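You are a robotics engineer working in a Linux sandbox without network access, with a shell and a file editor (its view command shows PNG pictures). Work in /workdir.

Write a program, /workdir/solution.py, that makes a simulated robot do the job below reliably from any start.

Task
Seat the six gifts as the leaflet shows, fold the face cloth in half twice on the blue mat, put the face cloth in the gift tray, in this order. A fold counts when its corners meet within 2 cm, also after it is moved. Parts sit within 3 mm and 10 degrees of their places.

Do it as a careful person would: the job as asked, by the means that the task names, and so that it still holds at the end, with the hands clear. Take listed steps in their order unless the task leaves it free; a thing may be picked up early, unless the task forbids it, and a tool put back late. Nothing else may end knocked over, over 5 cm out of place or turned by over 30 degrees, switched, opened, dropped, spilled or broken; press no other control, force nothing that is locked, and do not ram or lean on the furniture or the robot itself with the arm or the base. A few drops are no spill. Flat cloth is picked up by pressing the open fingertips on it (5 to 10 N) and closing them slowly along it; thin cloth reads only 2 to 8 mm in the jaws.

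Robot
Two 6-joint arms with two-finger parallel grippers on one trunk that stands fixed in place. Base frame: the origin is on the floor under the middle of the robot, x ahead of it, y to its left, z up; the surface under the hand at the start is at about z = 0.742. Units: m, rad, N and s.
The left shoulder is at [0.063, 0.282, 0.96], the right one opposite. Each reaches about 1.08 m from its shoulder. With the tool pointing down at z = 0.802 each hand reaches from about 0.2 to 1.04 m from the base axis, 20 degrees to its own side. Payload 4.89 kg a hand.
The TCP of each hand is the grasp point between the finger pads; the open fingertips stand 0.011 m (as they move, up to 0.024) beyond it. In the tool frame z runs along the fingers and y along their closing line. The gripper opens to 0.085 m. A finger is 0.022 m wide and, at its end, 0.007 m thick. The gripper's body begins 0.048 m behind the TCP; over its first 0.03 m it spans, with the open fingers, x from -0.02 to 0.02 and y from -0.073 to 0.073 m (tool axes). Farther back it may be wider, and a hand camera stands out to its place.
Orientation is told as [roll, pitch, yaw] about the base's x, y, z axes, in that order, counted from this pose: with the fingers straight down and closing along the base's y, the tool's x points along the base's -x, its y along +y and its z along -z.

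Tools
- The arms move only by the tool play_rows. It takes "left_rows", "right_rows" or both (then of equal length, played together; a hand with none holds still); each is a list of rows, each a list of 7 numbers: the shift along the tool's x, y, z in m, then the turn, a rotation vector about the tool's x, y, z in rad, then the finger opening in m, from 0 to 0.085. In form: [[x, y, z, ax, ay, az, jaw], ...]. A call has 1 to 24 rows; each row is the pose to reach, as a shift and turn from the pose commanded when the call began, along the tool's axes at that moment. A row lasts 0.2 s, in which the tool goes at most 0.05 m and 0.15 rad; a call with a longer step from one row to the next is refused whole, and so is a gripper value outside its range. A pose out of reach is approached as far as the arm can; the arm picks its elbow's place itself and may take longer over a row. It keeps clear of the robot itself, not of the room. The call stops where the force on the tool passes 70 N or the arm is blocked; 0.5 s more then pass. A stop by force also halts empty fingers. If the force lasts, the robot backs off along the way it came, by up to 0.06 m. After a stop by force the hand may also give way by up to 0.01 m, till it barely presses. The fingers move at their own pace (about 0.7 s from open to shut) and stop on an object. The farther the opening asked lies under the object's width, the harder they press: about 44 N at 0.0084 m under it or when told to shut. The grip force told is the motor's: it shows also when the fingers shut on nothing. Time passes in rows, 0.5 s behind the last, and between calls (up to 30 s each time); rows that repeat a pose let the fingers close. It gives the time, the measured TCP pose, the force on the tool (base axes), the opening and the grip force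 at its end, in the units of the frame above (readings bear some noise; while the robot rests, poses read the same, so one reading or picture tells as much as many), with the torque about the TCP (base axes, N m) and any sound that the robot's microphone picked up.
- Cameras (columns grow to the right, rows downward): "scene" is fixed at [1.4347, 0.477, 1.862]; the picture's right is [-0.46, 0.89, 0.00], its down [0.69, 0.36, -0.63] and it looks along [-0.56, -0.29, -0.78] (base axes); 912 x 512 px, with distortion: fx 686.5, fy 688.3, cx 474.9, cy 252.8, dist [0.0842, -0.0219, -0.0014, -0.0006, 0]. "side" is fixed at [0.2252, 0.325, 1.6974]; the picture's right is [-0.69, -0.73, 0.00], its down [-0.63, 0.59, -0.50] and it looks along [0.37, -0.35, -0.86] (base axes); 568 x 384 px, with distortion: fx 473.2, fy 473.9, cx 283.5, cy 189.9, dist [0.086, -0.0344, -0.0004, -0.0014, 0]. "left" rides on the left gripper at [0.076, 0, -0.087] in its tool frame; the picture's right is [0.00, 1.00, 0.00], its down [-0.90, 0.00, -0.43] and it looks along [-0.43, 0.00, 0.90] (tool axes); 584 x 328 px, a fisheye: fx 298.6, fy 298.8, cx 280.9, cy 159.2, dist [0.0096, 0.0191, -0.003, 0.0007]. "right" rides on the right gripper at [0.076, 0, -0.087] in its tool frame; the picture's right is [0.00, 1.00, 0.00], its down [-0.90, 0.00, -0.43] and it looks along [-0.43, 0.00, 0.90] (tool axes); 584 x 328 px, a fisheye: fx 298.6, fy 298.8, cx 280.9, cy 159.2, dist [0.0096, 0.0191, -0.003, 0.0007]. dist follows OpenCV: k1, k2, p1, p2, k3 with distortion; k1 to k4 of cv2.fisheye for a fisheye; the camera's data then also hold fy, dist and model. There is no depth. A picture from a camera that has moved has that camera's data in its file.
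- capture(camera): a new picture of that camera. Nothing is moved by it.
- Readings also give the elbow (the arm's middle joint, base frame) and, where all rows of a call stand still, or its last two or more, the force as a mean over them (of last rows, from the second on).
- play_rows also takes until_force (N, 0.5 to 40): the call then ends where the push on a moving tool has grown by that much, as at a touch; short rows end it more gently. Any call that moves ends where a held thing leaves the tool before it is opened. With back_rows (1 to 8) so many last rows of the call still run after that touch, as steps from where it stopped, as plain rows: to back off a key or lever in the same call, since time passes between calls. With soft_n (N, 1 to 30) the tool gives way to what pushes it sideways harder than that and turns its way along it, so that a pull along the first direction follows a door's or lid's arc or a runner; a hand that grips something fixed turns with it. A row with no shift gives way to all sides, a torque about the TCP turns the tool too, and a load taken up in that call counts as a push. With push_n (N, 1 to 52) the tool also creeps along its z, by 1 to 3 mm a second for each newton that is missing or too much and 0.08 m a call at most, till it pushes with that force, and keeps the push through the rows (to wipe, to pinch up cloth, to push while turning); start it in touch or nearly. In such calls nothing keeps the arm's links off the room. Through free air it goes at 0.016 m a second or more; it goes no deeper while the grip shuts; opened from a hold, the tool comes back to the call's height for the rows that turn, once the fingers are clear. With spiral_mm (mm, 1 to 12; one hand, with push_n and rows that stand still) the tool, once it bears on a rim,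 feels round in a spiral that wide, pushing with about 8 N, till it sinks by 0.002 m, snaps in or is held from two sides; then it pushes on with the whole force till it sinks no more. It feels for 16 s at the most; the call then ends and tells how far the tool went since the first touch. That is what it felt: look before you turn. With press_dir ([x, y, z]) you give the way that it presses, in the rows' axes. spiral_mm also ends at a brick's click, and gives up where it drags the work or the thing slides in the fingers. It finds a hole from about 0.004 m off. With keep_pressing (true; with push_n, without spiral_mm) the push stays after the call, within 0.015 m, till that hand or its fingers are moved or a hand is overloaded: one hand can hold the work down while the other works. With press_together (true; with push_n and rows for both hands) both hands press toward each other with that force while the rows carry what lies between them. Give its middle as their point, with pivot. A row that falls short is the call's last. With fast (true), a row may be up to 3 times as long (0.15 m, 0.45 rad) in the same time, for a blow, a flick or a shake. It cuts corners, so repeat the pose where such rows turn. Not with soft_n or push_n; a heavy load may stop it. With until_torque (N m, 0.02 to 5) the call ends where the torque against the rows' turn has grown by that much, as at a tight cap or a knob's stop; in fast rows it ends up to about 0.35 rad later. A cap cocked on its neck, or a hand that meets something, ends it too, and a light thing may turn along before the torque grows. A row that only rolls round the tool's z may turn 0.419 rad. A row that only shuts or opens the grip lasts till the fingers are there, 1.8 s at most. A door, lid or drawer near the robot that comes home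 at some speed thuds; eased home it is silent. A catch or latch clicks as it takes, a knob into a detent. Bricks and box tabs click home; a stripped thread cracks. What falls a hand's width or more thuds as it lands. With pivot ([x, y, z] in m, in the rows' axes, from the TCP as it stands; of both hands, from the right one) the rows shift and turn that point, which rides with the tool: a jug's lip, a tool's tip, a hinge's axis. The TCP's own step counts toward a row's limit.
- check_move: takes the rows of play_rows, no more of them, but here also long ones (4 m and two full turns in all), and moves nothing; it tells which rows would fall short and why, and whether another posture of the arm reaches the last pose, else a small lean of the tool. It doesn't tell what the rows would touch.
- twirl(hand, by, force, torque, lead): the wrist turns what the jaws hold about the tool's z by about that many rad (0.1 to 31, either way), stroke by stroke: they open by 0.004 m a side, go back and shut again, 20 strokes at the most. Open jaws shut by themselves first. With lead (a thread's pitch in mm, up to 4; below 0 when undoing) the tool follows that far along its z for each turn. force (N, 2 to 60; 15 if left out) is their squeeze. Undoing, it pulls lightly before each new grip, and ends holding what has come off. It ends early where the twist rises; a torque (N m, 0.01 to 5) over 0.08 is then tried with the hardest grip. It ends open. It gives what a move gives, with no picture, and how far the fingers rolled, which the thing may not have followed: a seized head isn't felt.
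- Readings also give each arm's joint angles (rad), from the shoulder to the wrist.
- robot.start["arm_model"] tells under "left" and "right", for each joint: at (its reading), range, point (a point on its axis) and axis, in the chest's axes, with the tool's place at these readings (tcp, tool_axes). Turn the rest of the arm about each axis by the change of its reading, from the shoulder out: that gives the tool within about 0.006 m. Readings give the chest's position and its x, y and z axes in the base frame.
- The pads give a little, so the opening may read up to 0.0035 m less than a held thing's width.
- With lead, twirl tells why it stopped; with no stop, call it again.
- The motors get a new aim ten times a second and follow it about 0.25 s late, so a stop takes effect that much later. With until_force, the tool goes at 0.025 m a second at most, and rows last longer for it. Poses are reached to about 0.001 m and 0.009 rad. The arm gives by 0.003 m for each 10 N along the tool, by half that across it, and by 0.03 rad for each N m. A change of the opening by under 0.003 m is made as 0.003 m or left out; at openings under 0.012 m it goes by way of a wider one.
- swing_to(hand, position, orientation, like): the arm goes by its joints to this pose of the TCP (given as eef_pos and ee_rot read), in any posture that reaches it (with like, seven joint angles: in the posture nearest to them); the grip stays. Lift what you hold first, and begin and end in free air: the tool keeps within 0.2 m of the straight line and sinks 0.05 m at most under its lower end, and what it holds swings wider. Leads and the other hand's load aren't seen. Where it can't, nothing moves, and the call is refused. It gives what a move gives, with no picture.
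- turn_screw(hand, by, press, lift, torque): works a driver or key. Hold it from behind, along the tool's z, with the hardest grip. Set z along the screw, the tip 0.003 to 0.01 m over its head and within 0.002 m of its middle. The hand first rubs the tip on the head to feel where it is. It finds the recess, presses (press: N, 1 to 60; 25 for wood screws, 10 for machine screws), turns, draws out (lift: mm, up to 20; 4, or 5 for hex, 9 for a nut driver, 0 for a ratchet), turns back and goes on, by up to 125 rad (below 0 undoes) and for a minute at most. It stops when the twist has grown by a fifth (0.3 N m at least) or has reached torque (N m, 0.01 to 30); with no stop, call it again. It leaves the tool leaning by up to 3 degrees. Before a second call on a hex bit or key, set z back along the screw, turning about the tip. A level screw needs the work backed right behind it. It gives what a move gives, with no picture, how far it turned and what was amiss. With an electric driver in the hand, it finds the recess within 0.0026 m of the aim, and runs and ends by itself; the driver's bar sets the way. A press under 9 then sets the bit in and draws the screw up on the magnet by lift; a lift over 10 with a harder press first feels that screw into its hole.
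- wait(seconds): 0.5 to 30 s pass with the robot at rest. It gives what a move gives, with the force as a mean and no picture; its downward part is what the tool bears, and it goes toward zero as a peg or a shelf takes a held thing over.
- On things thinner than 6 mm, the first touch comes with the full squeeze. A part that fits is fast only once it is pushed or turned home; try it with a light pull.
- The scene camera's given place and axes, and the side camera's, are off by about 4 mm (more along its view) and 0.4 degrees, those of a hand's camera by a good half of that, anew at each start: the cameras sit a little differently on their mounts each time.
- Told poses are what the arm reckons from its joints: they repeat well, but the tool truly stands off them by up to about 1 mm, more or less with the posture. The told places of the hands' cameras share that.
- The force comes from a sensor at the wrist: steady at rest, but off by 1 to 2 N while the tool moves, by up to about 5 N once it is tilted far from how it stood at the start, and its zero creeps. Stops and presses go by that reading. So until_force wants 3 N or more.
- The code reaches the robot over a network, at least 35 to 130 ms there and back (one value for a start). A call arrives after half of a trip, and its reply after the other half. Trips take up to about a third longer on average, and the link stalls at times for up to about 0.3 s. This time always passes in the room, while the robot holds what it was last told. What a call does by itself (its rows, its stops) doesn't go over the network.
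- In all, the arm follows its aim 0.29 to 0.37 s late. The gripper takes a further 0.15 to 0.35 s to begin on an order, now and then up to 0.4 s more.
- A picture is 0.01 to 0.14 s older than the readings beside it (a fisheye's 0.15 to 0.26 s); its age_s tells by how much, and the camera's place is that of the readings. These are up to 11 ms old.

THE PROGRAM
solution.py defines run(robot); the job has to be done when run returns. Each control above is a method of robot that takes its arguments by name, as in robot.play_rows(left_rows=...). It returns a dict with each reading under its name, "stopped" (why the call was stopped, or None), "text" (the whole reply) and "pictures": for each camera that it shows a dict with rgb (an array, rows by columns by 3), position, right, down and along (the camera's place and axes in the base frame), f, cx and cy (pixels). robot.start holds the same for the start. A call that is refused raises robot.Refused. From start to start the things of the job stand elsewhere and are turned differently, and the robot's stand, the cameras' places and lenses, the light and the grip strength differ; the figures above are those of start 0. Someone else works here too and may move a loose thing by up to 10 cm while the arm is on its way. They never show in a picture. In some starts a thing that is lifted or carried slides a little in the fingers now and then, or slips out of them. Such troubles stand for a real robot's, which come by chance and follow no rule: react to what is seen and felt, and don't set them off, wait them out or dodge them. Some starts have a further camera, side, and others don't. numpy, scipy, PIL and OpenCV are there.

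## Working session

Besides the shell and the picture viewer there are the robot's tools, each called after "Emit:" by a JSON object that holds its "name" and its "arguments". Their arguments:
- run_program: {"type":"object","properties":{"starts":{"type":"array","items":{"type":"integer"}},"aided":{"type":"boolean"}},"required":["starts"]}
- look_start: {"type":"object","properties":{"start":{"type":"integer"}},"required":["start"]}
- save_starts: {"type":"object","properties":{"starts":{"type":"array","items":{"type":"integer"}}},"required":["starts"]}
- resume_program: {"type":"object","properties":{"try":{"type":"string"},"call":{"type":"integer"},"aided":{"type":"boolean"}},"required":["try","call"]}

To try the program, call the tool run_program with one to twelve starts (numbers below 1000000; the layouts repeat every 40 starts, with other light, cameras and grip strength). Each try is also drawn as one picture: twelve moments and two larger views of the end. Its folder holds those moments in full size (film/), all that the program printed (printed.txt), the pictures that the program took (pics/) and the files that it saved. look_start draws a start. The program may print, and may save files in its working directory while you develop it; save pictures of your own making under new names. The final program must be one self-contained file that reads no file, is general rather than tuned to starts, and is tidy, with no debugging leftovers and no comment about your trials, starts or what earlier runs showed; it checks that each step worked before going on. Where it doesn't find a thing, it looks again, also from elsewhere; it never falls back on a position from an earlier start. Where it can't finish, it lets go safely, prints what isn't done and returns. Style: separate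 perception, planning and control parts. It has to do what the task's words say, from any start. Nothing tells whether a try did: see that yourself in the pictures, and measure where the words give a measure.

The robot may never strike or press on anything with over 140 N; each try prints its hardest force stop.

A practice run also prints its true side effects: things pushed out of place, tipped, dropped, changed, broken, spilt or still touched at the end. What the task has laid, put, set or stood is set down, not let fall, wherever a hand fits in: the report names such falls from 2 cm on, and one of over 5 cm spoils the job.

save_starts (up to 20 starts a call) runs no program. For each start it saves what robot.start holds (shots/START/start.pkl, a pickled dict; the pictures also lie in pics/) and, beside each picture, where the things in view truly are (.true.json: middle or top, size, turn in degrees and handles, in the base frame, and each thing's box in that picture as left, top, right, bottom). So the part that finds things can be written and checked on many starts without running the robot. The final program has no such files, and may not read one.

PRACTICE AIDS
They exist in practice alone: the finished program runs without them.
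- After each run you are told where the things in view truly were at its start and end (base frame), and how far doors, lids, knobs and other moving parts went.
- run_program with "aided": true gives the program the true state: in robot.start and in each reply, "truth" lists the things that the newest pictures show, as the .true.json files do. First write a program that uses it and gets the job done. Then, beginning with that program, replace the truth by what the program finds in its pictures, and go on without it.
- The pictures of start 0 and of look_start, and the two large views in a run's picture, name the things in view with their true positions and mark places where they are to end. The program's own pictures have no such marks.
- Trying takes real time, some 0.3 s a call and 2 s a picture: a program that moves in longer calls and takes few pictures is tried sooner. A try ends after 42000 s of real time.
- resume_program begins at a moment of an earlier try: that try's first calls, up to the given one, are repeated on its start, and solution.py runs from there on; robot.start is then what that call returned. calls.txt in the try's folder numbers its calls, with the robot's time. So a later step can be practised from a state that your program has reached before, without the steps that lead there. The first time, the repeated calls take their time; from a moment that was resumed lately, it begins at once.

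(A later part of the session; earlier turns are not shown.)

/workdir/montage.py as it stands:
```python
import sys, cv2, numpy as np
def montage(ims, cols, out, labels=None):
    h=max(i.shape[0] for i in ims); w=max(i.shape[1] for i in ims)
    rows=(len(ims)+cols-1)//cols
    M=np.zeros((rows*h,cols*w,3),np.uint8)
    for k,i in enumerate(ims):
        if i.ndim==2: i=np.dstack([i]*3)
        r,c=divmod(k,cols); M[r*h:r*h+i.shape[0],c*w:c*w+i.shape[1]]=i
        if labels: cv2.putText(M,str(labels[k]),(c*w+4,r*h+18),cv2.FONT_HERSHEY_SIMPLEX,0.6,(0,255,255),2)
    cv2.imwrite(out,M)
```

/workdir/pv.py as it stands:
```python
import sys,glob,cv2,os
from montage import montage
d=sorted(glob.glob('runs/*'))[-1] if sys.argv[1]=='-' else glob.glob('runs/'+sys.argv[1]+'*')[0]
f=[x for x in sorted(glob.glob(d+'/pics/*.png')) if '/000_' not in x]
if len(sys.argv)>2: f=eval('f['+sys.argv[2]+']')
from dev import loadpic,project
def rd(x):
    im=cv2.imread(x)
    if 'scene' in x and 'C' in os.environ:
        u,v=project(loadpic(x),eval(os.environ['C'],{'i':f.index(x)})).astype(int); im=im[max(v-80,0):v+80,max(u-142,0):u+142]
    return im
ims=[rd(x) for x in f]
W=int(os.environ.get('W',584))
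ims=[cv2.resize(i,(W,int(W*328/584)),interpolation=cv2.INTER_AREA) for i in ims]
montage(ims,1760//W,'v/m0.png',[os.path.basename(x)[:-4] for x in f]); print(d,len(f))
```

```bash
cd /workdir && grep -v "cand\|aim\|scoop" runs/041*/log.txt | cut -c1-220; W=440 python pv.py 041 '3:19'
```

```text
[239 t563] CARRY flip i35 d50 du [ -3 -11 -15] dv [11 21 32] z [25 22  5  4] w [13.700000000000001] S 15 35 off [ 6 14] sides [139 125 114 141] sl 0.0
[253 t599] CARRY flip i35 d50 du [ -4  -6 -12] dv [24 34 54] z [28 16  9  3] w [11.8] S 35 26 off [ 2 14] sides [131 129 125 138] sl 0.0
[266 t632] CARRY flip i35 d50 du [3 3 2] dv [ 4 11 29] z [36 11  7  4] w [13.7] S 26 24 off [ 2 11] sides [124 131 114 137] sl 0.0
[266 t632] real 438
runs/041_start172 5
```

View /workdir/v/m0.png

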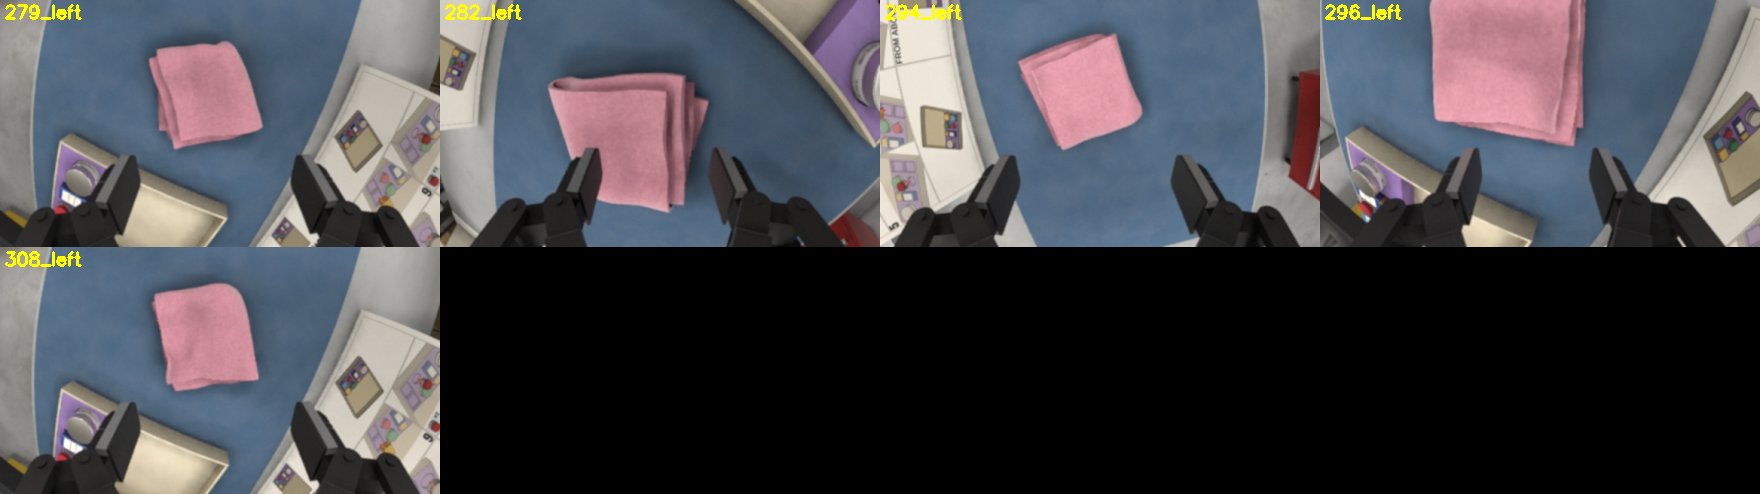

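```bash
cd /workdir && wc -l src/*.py && cat src/00_head.py src/10_geometry.py
```

```text
    67 src/00_head.py
    80 src/10_geometry.py
   378 src/20_see.py
   164 src/25_see_cloth.py
   302 src/40_plan.py
   392 src/45_plan_cloth.py
   500 src/60_control.py
   177 src/65_control_cloth.py
    16 src/90_run.py
  2076 total
"""Pack the face care gift tray: seat six gifts, fold the face cloth twice, lay it in the tray.

The file has five parts: the things of the job, geometry, perception, planning and control.
Lengths are in metres, angles in radians, and a flat pose is (x, y, yaw) in the base frame.
"""
import itertools
import time
from collections import namedtuple
from contextlib import suppress

import cv2
import numpy as np
from scipy import ndimage
from scipy.optimize import least_squares
from scipy.signal import find_peaks
from scipy.spatial.transform import Rotation

# ======================================================================================
# The things of the job
# ======================================================================================

HANDS = ("left", "right")
TABLE = 0.742
MAT = np.array([0.744, 0.456])

# The leaflet is an A3 sheet on a stand that leans back from the mat.
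LEAFLET_WIDTH, LEAFLET_DEPTH, LEAFLET_HEIGHT = 0.42, 0.14, 0.263

# In the tray's frame y points from the insert to the compartment for the cloth.
TRAY = np.array([0.21, 0.29])
TRAY_RIM = TABLE + 0.035
TRAY_FLOOR = TABLE + 0.004
INSERT_TOP = TABLE + 0.034
POCKET_FLOOR = TABLE + 0.024
INSERT = (-0.1014, 0.1014, -0.1416, -0.0356)
COMPARTMENT = (-0.099, 0.099, -0.033, 0.139)

# period: the turn after which a gift looks the same again (0 for a round one).
# pocket: its place in the tray's frame, as the leaflet shows it.
# bands: the colours of its top along its length, as (colour, width, from, to).
Gift = namedtuple("Gift", "name width length height period pocket bands")
GIFTS = (
    Gift("face cream jar", 0.048, 0.048, 0.036, 0, (-0.0698, -0.0885),
         (("silver", 0.048, -0.024, 0.024),)),
    Gift("serum bottle", 0.028, 0.075, 0.024, 2 * np.pi, (-0.0154, -0.0885),
         (("yellow", 0.023, 0.017, 0.0375), ("white", 0.023, -0.0295, 0.0078))),
    Gift("eye cream pot", 0.034, 0.034, 0.029, 0, (0.0318, -0.0635),
         (("green", 0.034, -0.017, 0.017),)),
    Gift("lip balm pot", 0.028, 0.028, 0.028, 0, (0.0318, -0.1145),
         (("red", 0.028, -0.014, 0.014),)),
    Gift("honey soap", 0.030, 0.040, 0.025, np.pi, (0.0770, -0.0633),
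         (("yellow", 0.03, 0.0083, 0.02), ("white", 0.03, -0.0083, 0.0083),
          ("yellow", 0.03, -0.02, -0.0083))),
    Gift("sea salt soap", 0.030, 0.040, 0.025, np.pi, (0.0770, -0.1137),
         (("azure", 0.03, 0.0083, 0.02), ("white", 0.03, -0.0083, 0.0083),
          ("azure", 0.03, -0.02, -0.0083))),
)
# Where a gift is: its flat pose and the height that it stands on.
Spot = namedtuple("Spot", "pose foot")

CLOTH = 0.25


class Unfinished(Exception):
    """A step of the job could not be done."""


# ======================================================================================
# Geometry
# ======================================================================================

UP = np.array([0.0, 0.0, 1.0])


def norm(v):
    return np.sqrt(np.square(v).sum(-1))


def unit(v):
    v = np.asarray(v, float)
    return v / np.maximum(norm(v), 1e-12)[..., None]


def wrap(angle, period=2 * np.pi):
    return (angle + period / 2) % period - period / 2


def heading(v):
    return np.arctan2(v[1], v[0])


def direction(angle):
    return np.stack([np.cos(angle), np.sin(angle)], -1)


def leftward(v):
    return np.stack([-v[..., 1], v[..., 0]], -1)


def turned(points, angle):
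    c, s = np.cos(angle), np.sin(angle)
    return np.asarray(points, float) @ np.array([[c, s], [-s, c]])


def to_world(pose, points):
    return turned(points, pose[2]) + pose[:2]


def to_local(pose, points):
    return turned(np.asarray(points, float)[..., :2] - pose[:2], -pose[2])


def at_height(points, z=0.0):
    points = np.asarray(points, float)[..., :2]
    return np.concatenate([points, np.broadcast_to(z, points.shape[:-1])[..., None]], -1)


def box(x0, x1, y0, y1):
    """The corners of a rectangle, counterclockwise."""
    return np.array([[x0, y0], [x1, y0], [x1, y1], [x0, y1]])


def centred_box(size):
    return box(-size[0] / 2, size[0] / 2, -size[1] / 2, size[1] / 2)


def disc(diameter):
    return direction(np.linspace(0, 2 * np.pi, 48, endpoint=False)) * diameter / 2


def box_distance(pose, size, points):
    """How far points lie outside a rectangle; below zero inside it."""
    over = np.abs(to_local(pose, points)) - np.asarray(size) / 2
    return norm(np.maximum(over, 0)) + np.minimum(over.max(-1), 0)


def along_outline(polygon, spacing, trim=0.0):
    """Points on a counterclockwise polygon with their outward normals."""
    points, normals = [], []
    for a, b in zip(polygon, np.roll(polygon, -1, 0)):
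        way, length = unit(b - a), norm(b - a) - 2 * trim
        count = max(1, int(round(length / spacing)))
        points += [a + way * (trim + length * (k + 0.5) / count) for k in range(count)]
        normals += [-leftward(way)] * count
    return np.array(points), np.array(normals)
```

```bash
cd /workdir && cat src/45_plan_cloth.py
```

```text
# A knot of a stroke on the cloth: the fingertips' place, the heading along which they close, their
# opening, the wrist's tilt toward that heading, and whether the tool may lean to gain reach.
Knot = namedtuple("Knot", "point heading opening tilt loose", defaults=(0.0, 0.0, True))
# A stroke takes hold of the cloth with a kind of grip, may lift it clear, leads it somewhere and
# leaves it there.
Stroke = namedtuple("Stroke", "grip take lift lead leave", defaults=([], [], []))
# How a hand does a stroke: on which side its camera is, and its pitch about the closing line.
STYLES = [(side, pitch) for pitch in (0.0, 0.15, -0.15, 0.3, -0.3, 0.45, -0.45) for side in (1, -1)]

PINCH = 0.05
# A grip at a corner stands this far from the hem beside it.
GRIP_INSET = 0.018
CLOTH_HOVER = TABLE + 0.085
# The first fold puts the upper layer this far toward the end that stays down in the second, to
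# make up for the shorter way of the inner layers round the second crease.
LAYER_LEAD = 0.011
# How far short of its goal the fingers stop with a scooped hem, which unrolls when they open.
FIRST_SHORT, SECOND_SHORT = 0.035, 0.044
SCOOP_DEPTH = {1: 0.037, 2: 0.043, 4: 0.052}
SCOOP_INSET = {1: 0.019, 2: 0.058, 4: 0.035}
SCOOP_PRESS = {1: 0.0013, 2: 0.0013, 4: 0.0013}
SECOND_BRUSH = [0.04, 0.08, 0.0]
NUDGE_HEIGHT = {2: 0.0075, 4: 0.017}


def knot_pose(hand, knot, style):
    side, pitch = style
    axes = leaned(tool_axes(knot.heading + side * np.pi / 2, pitch), direction(knot.heading), knot.tilt)
    home = unit((ARM_BASE[hand] - knot.point)[:2])
    for lean in np.arange(0, 0.81 if knot.loose else 0.01, 0.04):
        tool = leaned(axes, home, lean)
        rise = 0.011 * abs(tool[2, 0]) + knot.opening / 2 * (abs(tool[2, 1]) - abs(axes[2, 1]))
        pose = tips_at(knot.point + UP * rise, tool, knot.opening)
        if wrist_span(hand, pose) < UPPER_ARM + FOREARM - 0.012:
            break
    return pose


def narrowed(stroke, share):
    """A stroke that makes only a share of its move from the end of its lift to the start of its lead."""
    shift = (1 - share) * (stroke.lift[-1].point - stroke.lead[0].point)
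    lead, leave = ([knot._replace(point=knot.point + shift) for knot in part] for part in stroke[-2:])
    return stroke._replace(lead=lead, leave=leave)


class Handling(namedtuple("Handling", "slant strokes styles")):
    """A stroke and a style for one hand or both; slant tells how far from upright the tools are."""

    def poses(self, *parts):
        return {hand: [knot_pose(hand, knot, self.styles[hand]) for part in parts for knot in getattr(stroke, part)]
                for hand, stroke in self.strokes.items()}


def stroke_options(bench, hand, stroke):
    """Each style in which a hand can do a stroke, the most upright first, with the arm's postures."""
    _, take, lift, lead, leave = stroke
    knots = take[1::-1] + take[-1:] + lift + lead[::-1 - len(lead) // 12 * 3][::-1] + leave[-1:]
    knots += narrowed(stroke, 0.0).lead[:0:-2] if lift else []
    other = HANDS[hand == "left"]
    resting = posture(other, rest_pose(other, -1))
    for style in STYLES:
        arms = []
        for knot in knots:
            pose = knot_pose(hand, knot, style)
            arm = posture(hand, pose)
            if bench.margin(hand, pose, resting) < 0 or bench.tray_room(arm) < 0:
                break
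            if arms and abs(arm.roll - arms[-1].roll) > np.pi:
                break
            arms.append(arm)
        else:
            yield style, arms


def plan_handling(bench, strokes):
    """The most upright way for the hands to do their strokes together, or None."""
    first, *other = [stroke_options(bench, hand, stroke) for hand, stroke in strokes.items()]
    first = list(itertools.islice(first, None if other else 1))
    choices = [(sum(abs(style[1]) for style, _ in choice), choice)
               for choice in (itertools.product(first, *other) if first else ())]
    for total, choice in sorted(choices, key=lambda c: c[0]):
        styles, arms = zip(*choice)
        if not other or min(map(arm_gap, *arms)) > 0.02:
            return Handling(total, strokes, dict(zip(strokes, styles)))
    return None


def slant(plan):
    return np.inf if plan is None else plan.slant


def cheapest(rated):
    """Of pairs of a cost and a plan or None, the plan for which cost and slant are least."""
    return min(rated, key=lambda pair: pair[0] + slant(pair[1]), default=(0, None))[1]


def best_hand(bench, stroke):
    """The stroke done by the hand that stays most nearly upright in it, or None."""
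    hands = sorted(HANDS, key=lambda hand: norm(ARM_BASE[hand] - stroke.take[0].point))
    return min((plan_handling(bench, {hand: stroke}) for hand in hands), key=slant)


def pinch_grip(point, inward):
    """Above a point, open on the cloth there, and shut; this takes the top layer alone."""
    return Stroke("pinch", [
        Knot(at_height(point, CLOTH_HOVER), inward, PINCH, 0.0, False),
        Knot(at_height(point, TABLE + 0.007), inward, PINCH, 0.0, False),
        Knot(at_height(point + 0.4 * PINCH * direction(inward), TABLE + 0.004), inward, 0.0, 0.0, False)])


def scoop_grip(edge, inward, layers):
    """The inner finger rests on the layers while the outer one, on the mat, pushes them up to it."""
    knots, way, thickness = [], direction(inward), 0.0038 * layers
    depth = SCOOP_DEPTH[layers]
    for opening in np.linspace(depth + 0.012, thickness + 0.005, 14):
        tilt = np.arcsin((thickness + 0.0013 - SCOOP_PRESS[layers]) / (opening + 0.007))
        point = edge + (depth - opening / 2 * np.cos(tilt)) * way
        z = TABLE + thickness - SCOOP_PRESS[layers] - opening / 2 * np.sin(tilt)
        knots.append(Knot(at_height(point, z), inward, opening, -tilt, False))
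    return Stroke("scoop", [knots[0]._replace(point=at_height(knots[0].point, CLOTH_HOVER)), *knots,
                            knots[-1]._replace(opening=0.0)])


def brush_knots(last, way, opening=0.035, length=0.08, rise=0.0):
    """The fingers open and brush the hem that they held, which lies folded back, out flat."""
    return [last._replace(point=last.point + shift, opening=opening)
            for shift in (at_height(0.012 * way), at_height(length * way, rise))]


def arc_knots(start, end, height=0.065):
    """From a knot over an arc to a point, where the tool is upright."""
    return [Knot(start.point + (end - start.point) * (t / 2 + (1 - np.cos(np.pi * t)) / 4)
                 + UP * height * np.sin(np.pi * t), start.heading, 0.0, start.tilt * (1 - t))
            for t in np.linspace(0, 1, 17)[1:]]


def first_fold_strokes(square, hands, toward):
    """Corners 0 and 3 of the square go onto 1 and 2; toward is 1 to lead to 3's side, else -1."""
    strokes, across = {}, unit(square[2] - square[1])
    for hand, held, met, side in zip(hands, square[[0, 3]], square[[1, 2]], (1, -1)):
        way, inset = unit(met - held), SCOOP_INSET[1] * side * across
        grip = scoop_grip(held + inset, heading(way), 1)
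        end = met + inset - FIRST_SHORT * way + toward * LAYER_LEAD * across
        lead = arc_knots(grip.take[-1], at_height(end, TABLE + 0.018))
        strokes[hand] = grip._replace(lead=lead, leave=brush_knots(lead[-1], way, 0.03, 0.042, 0.012))
    return strokes


def strip_of(square, toward):
    """The corners after the first fold: the free ones, first that which moves next, then the crease's."""
    creased = (square[:2].mean(0), square[2:].mean(0))[::-toward]
    return np.array([*square[1:3][::toward], *creased])


def stack_of(strip):
    """The corners after the second fold: that at which all four meet, then along the ends of the strip."""
    return np.array([strip[1], strip[2], strip[2:].mean(0), strip[:2].mean(0)])


def second_fold_stroke(strip):
    way = unit(strip[1] - strip[0])
    inset = SCOOP_INSET[2] * leftward(way) * np.sign(leftward(way) @ (strip[3] - strip[0]))
    skew = way * ((strip[3] - strip[0]) @ way) * SCOOP_INSET[2] / norm(strip[3] - strip[0])
    grip = scoop_grip(strip[0] + inset + skew, heading(way), 2)
    lead = arc_knots(grip.take[-1], at_height(strip[1] + inset - skew - SECOND_SHORT * way, TABLE + 0.03))
    return grip._replace(lead=lead, leave=brush_knots(lead[-1], way, *SECOND_BRUSH))


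def plan_nudge(bench, point, shift, layers):
    """How the shut fingertips slide the top layer of the folded cloth along, or None."""
    z = TABLE + NUDGE_HEIGHT[layers]
    path = [at_height(*spot) for spot in ((point, CLOTH_HOVER), (point, z), (point + shift, z),
                                          (point + shift, z + 0.015), (point + shift, z + 0.03))]
    strokes = ([Knot(spot, heading(shift) + turn, loose=False) for spot in path] for turn in (0.0, np.pi / 2))
    return min((best_hand(bench, Stroke("touch", knots[:2], [], knots[2:3], knots[3:])) for knots in strokes),
               key=slant)


def raising_stroke(stack):
    """Scoop up the folded cloth where its four hems lie on each other, and raise it on end."""
    way = unit(stack[1] - stack[0])
    grip = scoop_grip(stack[0] + SCOOP_INSET[4] * unit(stack[3] - stack[0]), heading(way), 4)
    held = grip.take[-1]._replace(loose=True)
    return grip._replace(lead=[held._replace(point=held.point + at_height(run * way, rise))
                               for run, rise in ((0.015, 0.05), (0.06, 0.12), (0.09, 0.18))])


def stow_stroke(stack, place):
    """Lift the folded cloth and lay it down so that its corners are those of the place."""
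    stroke = raising_stroke(stack)
    held, last = stroke.lead[-1], raising_stroke(place).take[-1]._replace(loose=True)
    down = [last._replace(point=last.point + at_height((run - 0.005) * direction(last.heading), 0.008 + rise))
            for run, rise in ((0.1, 0.17), (0.1, 0.115), (0.05, 0.07), (0.015, 0.025), (0.0, 0.0))]
    over = [held._replace(point=held.point + t * (down[0].point - held.point),
                          heading=held.heading + t * wrap(last.heading - held.heading)) for t in (1 / 3, 2 / 3)]
    opened = Knot(down[-1].point + UP * 0.006, last.heading, 0.045, held.tilt + 0.35)
    return stroke._replace(lead=stroke.lead + over + down,
                           leave=[opened, opened._replace(point=opened.point + UP * 0.08)])


Stowing = namedtuple("Stowing", "slant handling place")


def plan_stowing(bench, stack):
    """How one hand takes the folded cloth to the tray and where its corners will be, or None."""
    rated, middle = [], to_world(bench.tray, box(*COMPARTMENT).mean(0))
    for turn in wrap(bench.tray[2] + np.pi / 2 * np.arange(4) - heading(stack[1] - stack[0])):
        place = middle + turned(stack - stack.mean(0), turn)
        plan = best_hand(bench, stow_stroke(stack, place))
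        rated.append((0.03 * abs(turn), plan and Stowing(plan.slant, plan, place)))
    return cheapest(rated)


Folding = namedtuple("Folding", "slant handling strip")


def plan_folding(bench, square):
    """How to do both folds and then get at the corners, with side 3-0 of the square going first."""
    if box_distance(bench.mat, MAT, strip_of(square, 1)).max() > -0.01:
        return None
    plans = []
    for toward in (1, -1):
        strip = strip_of(square, toward)
        later = slant(best_hand(bench, second_fold_stroke(strip)))
        if np.isfinite(later):
            later += slant(best_hand(bench, raising_stroke(stack_of(strip))))
        if np.isfinite(later):
            first = min((plan_handling(bench, first_fold_strokes(square, hands, toward))
                         for hands in (HANDS, HANDS[::-1])), key=slant)
            plans += [Folding(first.slant + 2 * later, first, strip)] if first else []
    return min(plans, key=slant, default=None)


def folding_places(bench):
    """Squares on the free part of the mat, those best within both arms' reach first."""
    rated = []
    for centre in Chart(bench.mat, MAT - CLOTH, 0.02).points.reshape(-1, 2):
        for angle in bench.mat[2] + np.radians(np.arange(0, 360, 15)):
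            square = to_world(np.array([*centre, angle]), centred_box((CLOTH, CLOTH)))
            if box_distance(bench.mat, MAT, square).max() > -0.035:
                continue
            if box_distance(bench.tray, TRAY, np.linspace(square, np.roll(square, 1, 0), 6)).min() < 0.045:
                continue
            far = np.array([norm(square - ARM_BASE[hand][:2]) for hand in HANDS]) - (0, 0.06, 0.06, 0)
            stretch = min(max(far[0, :2].max(), far[1, 2:].max()), max(far[1, :2].max(), far[0, 2:].max()))
            rated.append((max(stretch, 0.8) + 0.1 * stretch - 0.05 * np.cos(angle)
                          + 0.2 * abs(to_local(bench.mat, centre)[1]), square))
    return [square for _, square in sorted(rated, key=lambda r: r[0])]


def plan_workplace(bench):
    """The square on which the cloth is best spread out for folding."""
    rated = []
    for square in folding_places(bench):
        plan = plan_folding(bench, square)
        rated += [(plan.slant, square)] if plan else []
        if slant(plan) == 0 or len(rated) == 10:
            break
    if not rated:
        raise Unfinished("there is no room within reach to fold the face cloth")
    return min(rated, key=lambda r: r[0])[1]


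def free_room(bench, point):
    """How far a point lies inside the part of the mat that the tray leaves free."""
    return min(-box_distance(bench.mat, MAT, point), box_distance(bench.tray, TRAY, point) + 0.02)


def lay_strokes(grips, end, way):
    """Lift the cloth clear by one grip or two, and draw it down onto the mat, going that way to the end.

    Of two grips the first comes to the left of the way, and they are a hem's length apart.
    """
    hang, span = (0.2, CLOTH - 0.02) if len(grips) == 2 else (0.29, 0.0)
    middle = np.mean([grip.take[-1].point for grip in grips], 0)
    raised, strokes = middle + UP * 0.5 * hang, []
    down = [at_height(end - run * way, TABLE + height) for run, height in (
        (hang + 0.04, hang + 0.05), (0.7 * hang + 0.035, 0.7 * hang), (0.05, 0.03), (0.0, 0.011))]
    for grip, out in zip(grips, (leftward(way), -leftward(way))):
        held = grip.take[-1]
        arm = (held.point - middle)[:2]
        twist = wrap(heading(out) - heading(arm) if span else heading(way) - held.heading)
        turn = twist + wrap(heading(way) - held.heading - twist, np.pi)
        slack = np.clip(norm(arm) - 0.005, 0.0, 0.1) * unit(arm)
        lift = [Knot(raised + t * (down[0] - raised) + at_height(turned(slack, t * twist), 0.2 * t * (1 - t)),
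                     held.heading + t * turn) for t in np.linspace(0, 1, 4)]
        lead = [Knot(point + at_height(span / 2 * out), held.heading + turn) for point in down]
        strokes.append(grip._replace(lift=lift, lead=lead, leave=brush_knots(lead[-1], way)))
    return strokes


def plan_drag(bench, grips, centre):
    """How one hand lays the cloth out by the first of the grips that it can do, or None."""
    lines = []
    for way, back in itertools.product(direction(bench.mat[2] + np.arange(12) * np.pi / 6), (0.08, 0.14)):
        tail = centre - back * way
        stretch = max(norm(tail + 0.05 * way - ARM_BASE[hand][:2]) for hand in HANDS)
        if free_room(bench, tail) > 0.06 and free_room(bench, tail + 0.34 * way) > 0.03:
            lines.append((min(free_room(bench, tail), 0.12) - max(stretch, 0.8), tail + 0.29 * way, way))
    for grip in grips:
        if not best_hand(bench, grip):
            continue
        inward = direction(grip.take[0].heading)
        for _, end, way in sorted(lines, key=lambda line: -line[0] - 0.02 * line[2] @ inward):
            plan = best_hand(bench, *lay_strokes([grip], end, way))
            if plan:
                return plan
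    return None


def plan_spread(bench, grips, square):
    """How both hands lay the cloth on the square by the ends of a hem, or None."""
    rated = []
    flap = np.mean([0.058 if grip.grip == "pinch" else FIRST_SHORT for grip in grips])
    for hands in (HANDS, HANDS[::-1]):
        if not plan_handling(bench, dict(zip(hands, grips))):
            continue
        for k, order in itertools.product(range(4), (1, -1)):
            hem, way = square[[k, k - 1]].mean(0), unit(square[k] - square[k - 3])
            strokes = lay_strokes(grips[::order], hem - flap * way, way)
            twist = max(abs(stroke.lift[-1].heading - stroke.lift[0].heading) for stroke in strokes)
            if twist < 2.9 and any(direction(stroke.lead[0].heading) @ way > 0 for stroke in strokes):
                rated.append((0.1 * twist - 2 * min(0.04, free_room(bench, hem - 0.29 * way)),
                              plan_handling(bench, dict(zip(hands[::order], strokes)))))
    return cheapest(rated)


def plan_relaying(bench, quad, square):
    """How both hands scoop up a hem of the cloth that lies open and lay it smooth on the square."""
    rated = []
    for a, b in zip(quad, np.roll(quad, -1, 0)):
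        inset = GRIP_INSET * unit(b - a)
        grips = [scoop_grip(point, heading(b - a) + np.pi / 2, 1) for point in (a + inset, b - inset)]
        rated.append((30 * max(0.0, CLOTH - norm(b - a)), plan_spread(bench, grips, square)))
    return cheapest(rated)


def hem_grip(corner, side):
    """A grip that folds up the hem on one side of a corner."""
    hem = corner.inward + side * corner.half
    edge, inward = corner.point + GRIP_INSET * direction(hem), hem - side * np.pi / 2
    if corner.flat:
        return pinch_grip(edge + (0.006 + PINCH / 2) * direction(inward), inward)
    return scoop_grip(edge, inward, 1)._replace(grip="grope")


def hem_between(a, b, outline):
    """How likely two corners are the ends of one hem, and the grips for that hem."""
    runs, guesses = np.linspace(0.04, CLOTH - 0.035, 30)[:, None], []
    for sides in itertools.product((1, -1), repeat=2):
        one, other = (c.point + runs * direction(c.inward + side * c.half) for c, side in zip((a, b), sides))
        guesses.append((norm(one - other[::-1]).min(), sides))
    fit = np.interp(norm(a.point - b.point) / CLOTH, (0.4, 0.8, 0.94, 1.04, 1.09), (0.3, 0.8, 1, 1, 0), left=0)
    outside = np.mean(norm(np.linspace(a.point, b.point, 20)[:, None] - outline[::3]).min(1) < 0.012)
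    return (a.likeness * b.likeness * fit * (0.6 + 0.4 * outside),
            [hem_grip(corner, side) for corner, side in zip((a, b), min(guesses)[1])])


def pinch_near(outline, target, inward):
    """The pinch nearest to a target in which both open fingers stand on the cloth, or None."""
    ring = np.float32(outline[::3])
    spots = turned([(x, y) for x in (-PINCH / 2, PINCH / 2) for y in (-0.006, 0.006)], inward)
    points = Chart((*target, inward), (0.11, 0.11), 0.003).points.reshape(-1, 2)
    for point in points[np.argsort(norm(points - target))]:
        if all(cv2.pointPolygonTest(ring, tuple(point + spot), True) > 0.004 for spot in spots):
            return pinch_grip(point, inward)
    return None


def single_grips(cloth, chance):
    """Grips for one hand: at the cloth's own corners, at what sticks out, or where it is nearest."""
    outline, middle = cloth.outline, cloth.outline.mean(0)
    if area(outline) > 0.33 * CLOTH ** 2:
        for corner in sorted(cloth.corners, key=lambda c: chance() - c.likeness):
            yield from (hem_grip(corner, side) for side in (1, -1) if corner.likeness > 0.55)
    nearest = outline[norm(outline).argmin()]
    ends = sorted(cloth.tips, key=lambda tip: chance() + norm(tip.point) - 4 * norm(tip.point - middle))
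    for (point, inward, *_), turn in itertools.product(
            ends + [(nearest, heading(middle - nearest)), (middle, 0.0)], (0.0, 0.8, -0.8, 1.6)):
        yield from filter(None, [pinch_near(outline, point, inward + turn)])


def plan_unfolding(bench, cloth, square, chance):
    """The next move toward a flat cloth; chance varies the choice so that no failure repeats."""
    corners = cloth.corners if area(cloth.outline) > 0.33 * CLOTH ** 2 else []
    hems = [hem_between(*pair, cloth.outline) for pair in itertools.combinations(corners, 2)]
    hems = sorted(((score * (1 + chance()), grips) for score, grips in hems), key=lambda hem: -hem[0])
    plans = ((-3 * score, plan_spread(bench, grips, square)) for score, grips in hems[:8] if score > 0.15)
    return (cheapest(itertools.islice((pair for pair in plans if pair[1]), 3))
            or plan_drag(bench, single_grips(cloth, chance), square.mean(0)))
```

```bash
cd /workdir && cat src/65_control_cloth.py src/90_run.py
```

```text
class ClothHands:
    """Does strokes on the cloth."""

    def __init__(self, arms, eyes):
        self.arms, self.eyes = arms, eyes

    def handle(self, plan, cloth, pace=0.03):
        if plan is None:
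            raise Setback("no hand reaches the face cloth")
        self.get_ready(plan, cloth)
        take = plan.poses("take")
        grips = {"pinch": self.pinch, "grope": self.grope, "scoop": self.scoop, "touch": self.touch}
        for kind, grip in grips.items():
            poses = {hand: take[hand] for hand, stroke in plan.strokes.items() if stroke.grip == kind}
            if poses:
                grip(poses)
        if all(stroke.lift for stroke in plan.strokes.values()):
            self.lead(plan.poses("lift"), pace)
            plan = self.pull_taut(plan) if len(take) == 2 else plan
        self.lead(plan.poses("lead"), pace)
        leave = plan.poses("leave")
        self.arms.follow({hand: poses[:1] for hand, poses in leave.items()}, step=0.003, turn=0.05)
        self.arms.follow({hand: poses[1:] for hand, poses in leave.items()}, step=0.01)
        for hand in leave:
            self.arms.rise(hand, CLOTH_HOVER)

    def get_ready(self, plan, cloth):
        """Bring the hands to the start of their strokes, and see that the cloth still lies as it did."""
        ways = plan.poses("take", "lift", "lead", "leave")
        goals = {hand: way[0] for hand, way in ways.items()}
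        for hand in goals if len(goals) == 1 else ():
            self.arms.clear_way(hand, ways[hand])
        for hand in (*goals, *goals):
            if not self.arms.is_at(hand, goals[hand]):
                self.arms.travel(hand, goals[hand])
        if not all(self.arms.is_at(*goal) for goal in goals.items()):
            raise Setback("the arms are in each other's way")
        hand = next(iter(goals))
        if not lies_as_before(self.eyes.view(hand), cloth.outline, goals[hand].position):
            raise Setback("the face cloth has moved")

    def pinch(self, take):
        """Press the open fingertips on the cloth and close them along it."""
        self.arms.follow({hand: [shifted(poses[1], UP * 0.02)] for hand, poses in take.items()}, step=0.02)
        self.arms.follow({hand: poses[1:2] for hand, poses in take.items()}, step=0.004, until_force=6)
        paths = {}
        for hand, poses in take.items():
            now, slide = self.arms.pose(hand), at_height(tips(poses[2]) - tips(poses[1]))
            paths[hand] = [Pose(now.position + t * slide, now.axes, PINCH * (1 - t))
                           for t in np.clip(np.arange(-3, 8) / 6, 0, 1)]
        self.arms.play(paths, push_n=7)
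        self.expect_cloth(take)

    def touch(self, take):
        self.arms.follow({hand: [shifted(poses[1], UP * 0.012)] for hand, poses in take.items()}, step=0.02)
        self.arms.follow({hand: poses[1:2] for hand, poses in take.items()}, step=0.003)

    def scoop(self, take):
        """Set the open fingertips down across a hem and close them along the cloth."""
        self.touch(take)
        self.close(take)

    def grope(self, take):
        """Scoop where it is not known how thick the cloth lies."""
        raised = {}
        for hand, poses in take.items():
            self.arms.move(hand, shifted(poses[1], UP * 0.025), step=0.02)
            touched = self.arms.move(hand, poses[1], step=0.004, until_force=10)
            rise = touched * (self.arms.pose(hand).position - poses[1].position) * UP
            raised[hand] = [shifted(pose, rise) for pose in poses]
        self.close(raised)

    def close(self, take):
        self.arms.play({hand: poses[2:] + poses[-1:] * 3 for hand, poses in take.items()})
        self.expect_cloth(take)

    def expect_cloth(self, hands):
        if min(self.arms.width(hand) for hand in hands) < 0.002:
            raise Setback("the fingers did not get the face cloth")

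    def lead(self, ways, pace):
        """Lead the cloth along; if it slips from one of two hands, the other still brings it down."""
        try:
            self.arms.follow(ways, step=pace)
        except Slip:
            hand = next(filter(self.arms.holds, ways), None)
            if hand is None:
                raise
            passed = norm(np.array([pose.position for pose in ways[hand]]) - self.arms.pose(hand).position).argmin()
            self.arms.follow({hand: way[passed:] for hand, way in ways.items()}, step=pace)

    def pull_taut(self, plan):
        """Part the hands until the hem between them is straight; gives the plan for that width."""
        def apart(poses):
            return norm(np.subtract(*map(tips, poses)))

        ends = {hand: poses[:1] for hand, poses in plan.poses("lead").items()}
        limits = apart(self.arms.poses().values()), apart(sum(ends.values(), []))
        with suppress(Slip):
            if all(map(self.arms.holds, HANDS)):
                self.arms.follow(ends, step=0.0015, until_force=3.5)
        share = np.interp(apart(self.arms.poses().values()) - 0.008, limits, (0, 1))
        return plan._replace(strokes={hand: narrowed(stroke, share) for hand, stroke in plan.strokes.items()})


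class ClothFolder:
    """Spreads the face cloth, folds it twice and lays it in the tray."""

    def __init__(self, arms, eyes, bench):
        self.arms, self.eyes, self.bench = arms, eyes, bench
        self.hands = ClothHands(arms, eyes)
        self.random = np.random.default_rng(0)

    def pack(self):
        workplace = plan_workplace(self.bench)
        for hand in set(HANDS) - set(self.eyes.mounts):
            persist(self.arms, lambda: self.eyes.calibrate(hand), 3, "the tray could not be measured")
        persist(self.arms, lambda: self.fold_and_stow(workplace), 1, "the face cloth is not in the tray")

    def fold_and_stow(self, workplace):
        self.stow(*self.fold_again(*self.fold_once(*self.spread(workplace))))

    def spread(self, workplace):
        """Lay the cloth out until it is flat where it can be folded; gives it and the plan for that."""
        relaid = 0
        for count in range(20):
            try:
                cloth = self.eyes.find_cloth()
                quad = open_square(cloth)
                if quad is not None and unevenness(cloth.outline, quad) < 0.009 + 0.003 * relaid:
                    plan = min((plan_folding(self.bench, np.roll(quad, k, 0)) for k in range(4)), key=slant)
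                    if plan:
                        return cloth, plan
                plan = None if quad is None else plan_relaying(self.bench, quad, workplace)
                relaid += bool(plan)
                plan = plan or plan_unfolding(self.bench, cloth, workplace, lambda: self.random.normal(0, 0.02 * count))
                self.hands.handle(plan, cloth)
                self.bench.cloth = workplace
            except Setback:
                self.arms.let_go()
        raise Setback("it could not be spread out")

    def fold_once(self, cloth, plan):
        """Gives the cloth, the strip that it has become, and both corners at the end that stays down."""
        bottom = self.eyes.hems_at(plan.strip, 1, 1).outer
        self.hands.handle(plan.handling, cloth)
        cloth, strip = self.eyes.find_folded(plan.strip, 2)
        moving, staying = (self.eyes.hems_at(strip, k, 2) for k in (0, 1))
        if max(norm(moving.top - plan.strip[0]), norm(staying.top - bottom)) > 0.02:
            raise Setback("the corners of the first fold do not meet")
        ends = np.array([[moving.outer, moving.top], [bottom, staying.top]])
        strip[:2] = ends.mean(1) - LAYER_LEAD / 2 * unit(strip[1] - strip[0])
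        return cloth, strip, ends[1]

    def fold_again(self, cloth, strip, lower):
        self.hands.handle(best_hand(self.bench, second_fold_stroke(strip)), cloth)
        cloth, stack = self.eyes.find_folded(stack_of(strip), 4)
        hems = self.eyes.hems_at(stack, 0, 4)
        for _ in range(2):
            miss = (2 * lower[0] + lower[1]) / 3 - hems.top
            plan = 0.007 < norm(miss) < 0.03 and plan_nudge(
                self.bench, hems.top + 0.038 * unit(stack[2] - stack[0]), 1.3 * miss, 4)
            if not plan:
                break
            self.hands.handle(plan, cloth, 0.004)
            hems = self.eyes.hems_at(stack, 0, 4)
        return cloth, stack, hems

    def stow(self, cloth, stack, hems):
        self.eyes.view_insert(HANDS, 0.0, 0.25)
        plan = plan_stowing(self.bench, stack + hems.outer - stack[0])
        self.hands.handle(plan and plan.handling, cloth, 0.012)
        self.bench.cloth = plan.place
        cloth, stack = self.eyes.find_folded(plan.place, 5)
        return cloth, stack, self.eyes.hems_at(stack, 0, 5)


def run(robot):
    bench = Bench()
    arms = Arms(robot, bench)
    eyes = Eyes(robot, arms, bench)
    try:
        views = persist(arms, eyes.survey, 2, "the bench could not be surveyed")
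        chart = Chart(bench.mat, MAT, 0.01)
        pink = ndimage.binary_opening(chart.draw(views[0], ["pink"], TABLE + 0.015)["pink"] > 0.5, iterations=2)
        bench.cloth = chart.points[pink]
        for gift in GIFTS:
            eyes.find_gift(gift, views)
        GiftPacker(arms, eyes, bench).seat_all()
        ClothFolder(arms, eyes, bench).pack()
    except (Unfinished, Setback) as trouble:
        arms.let_go()
        print("Not done:", trouble)
```

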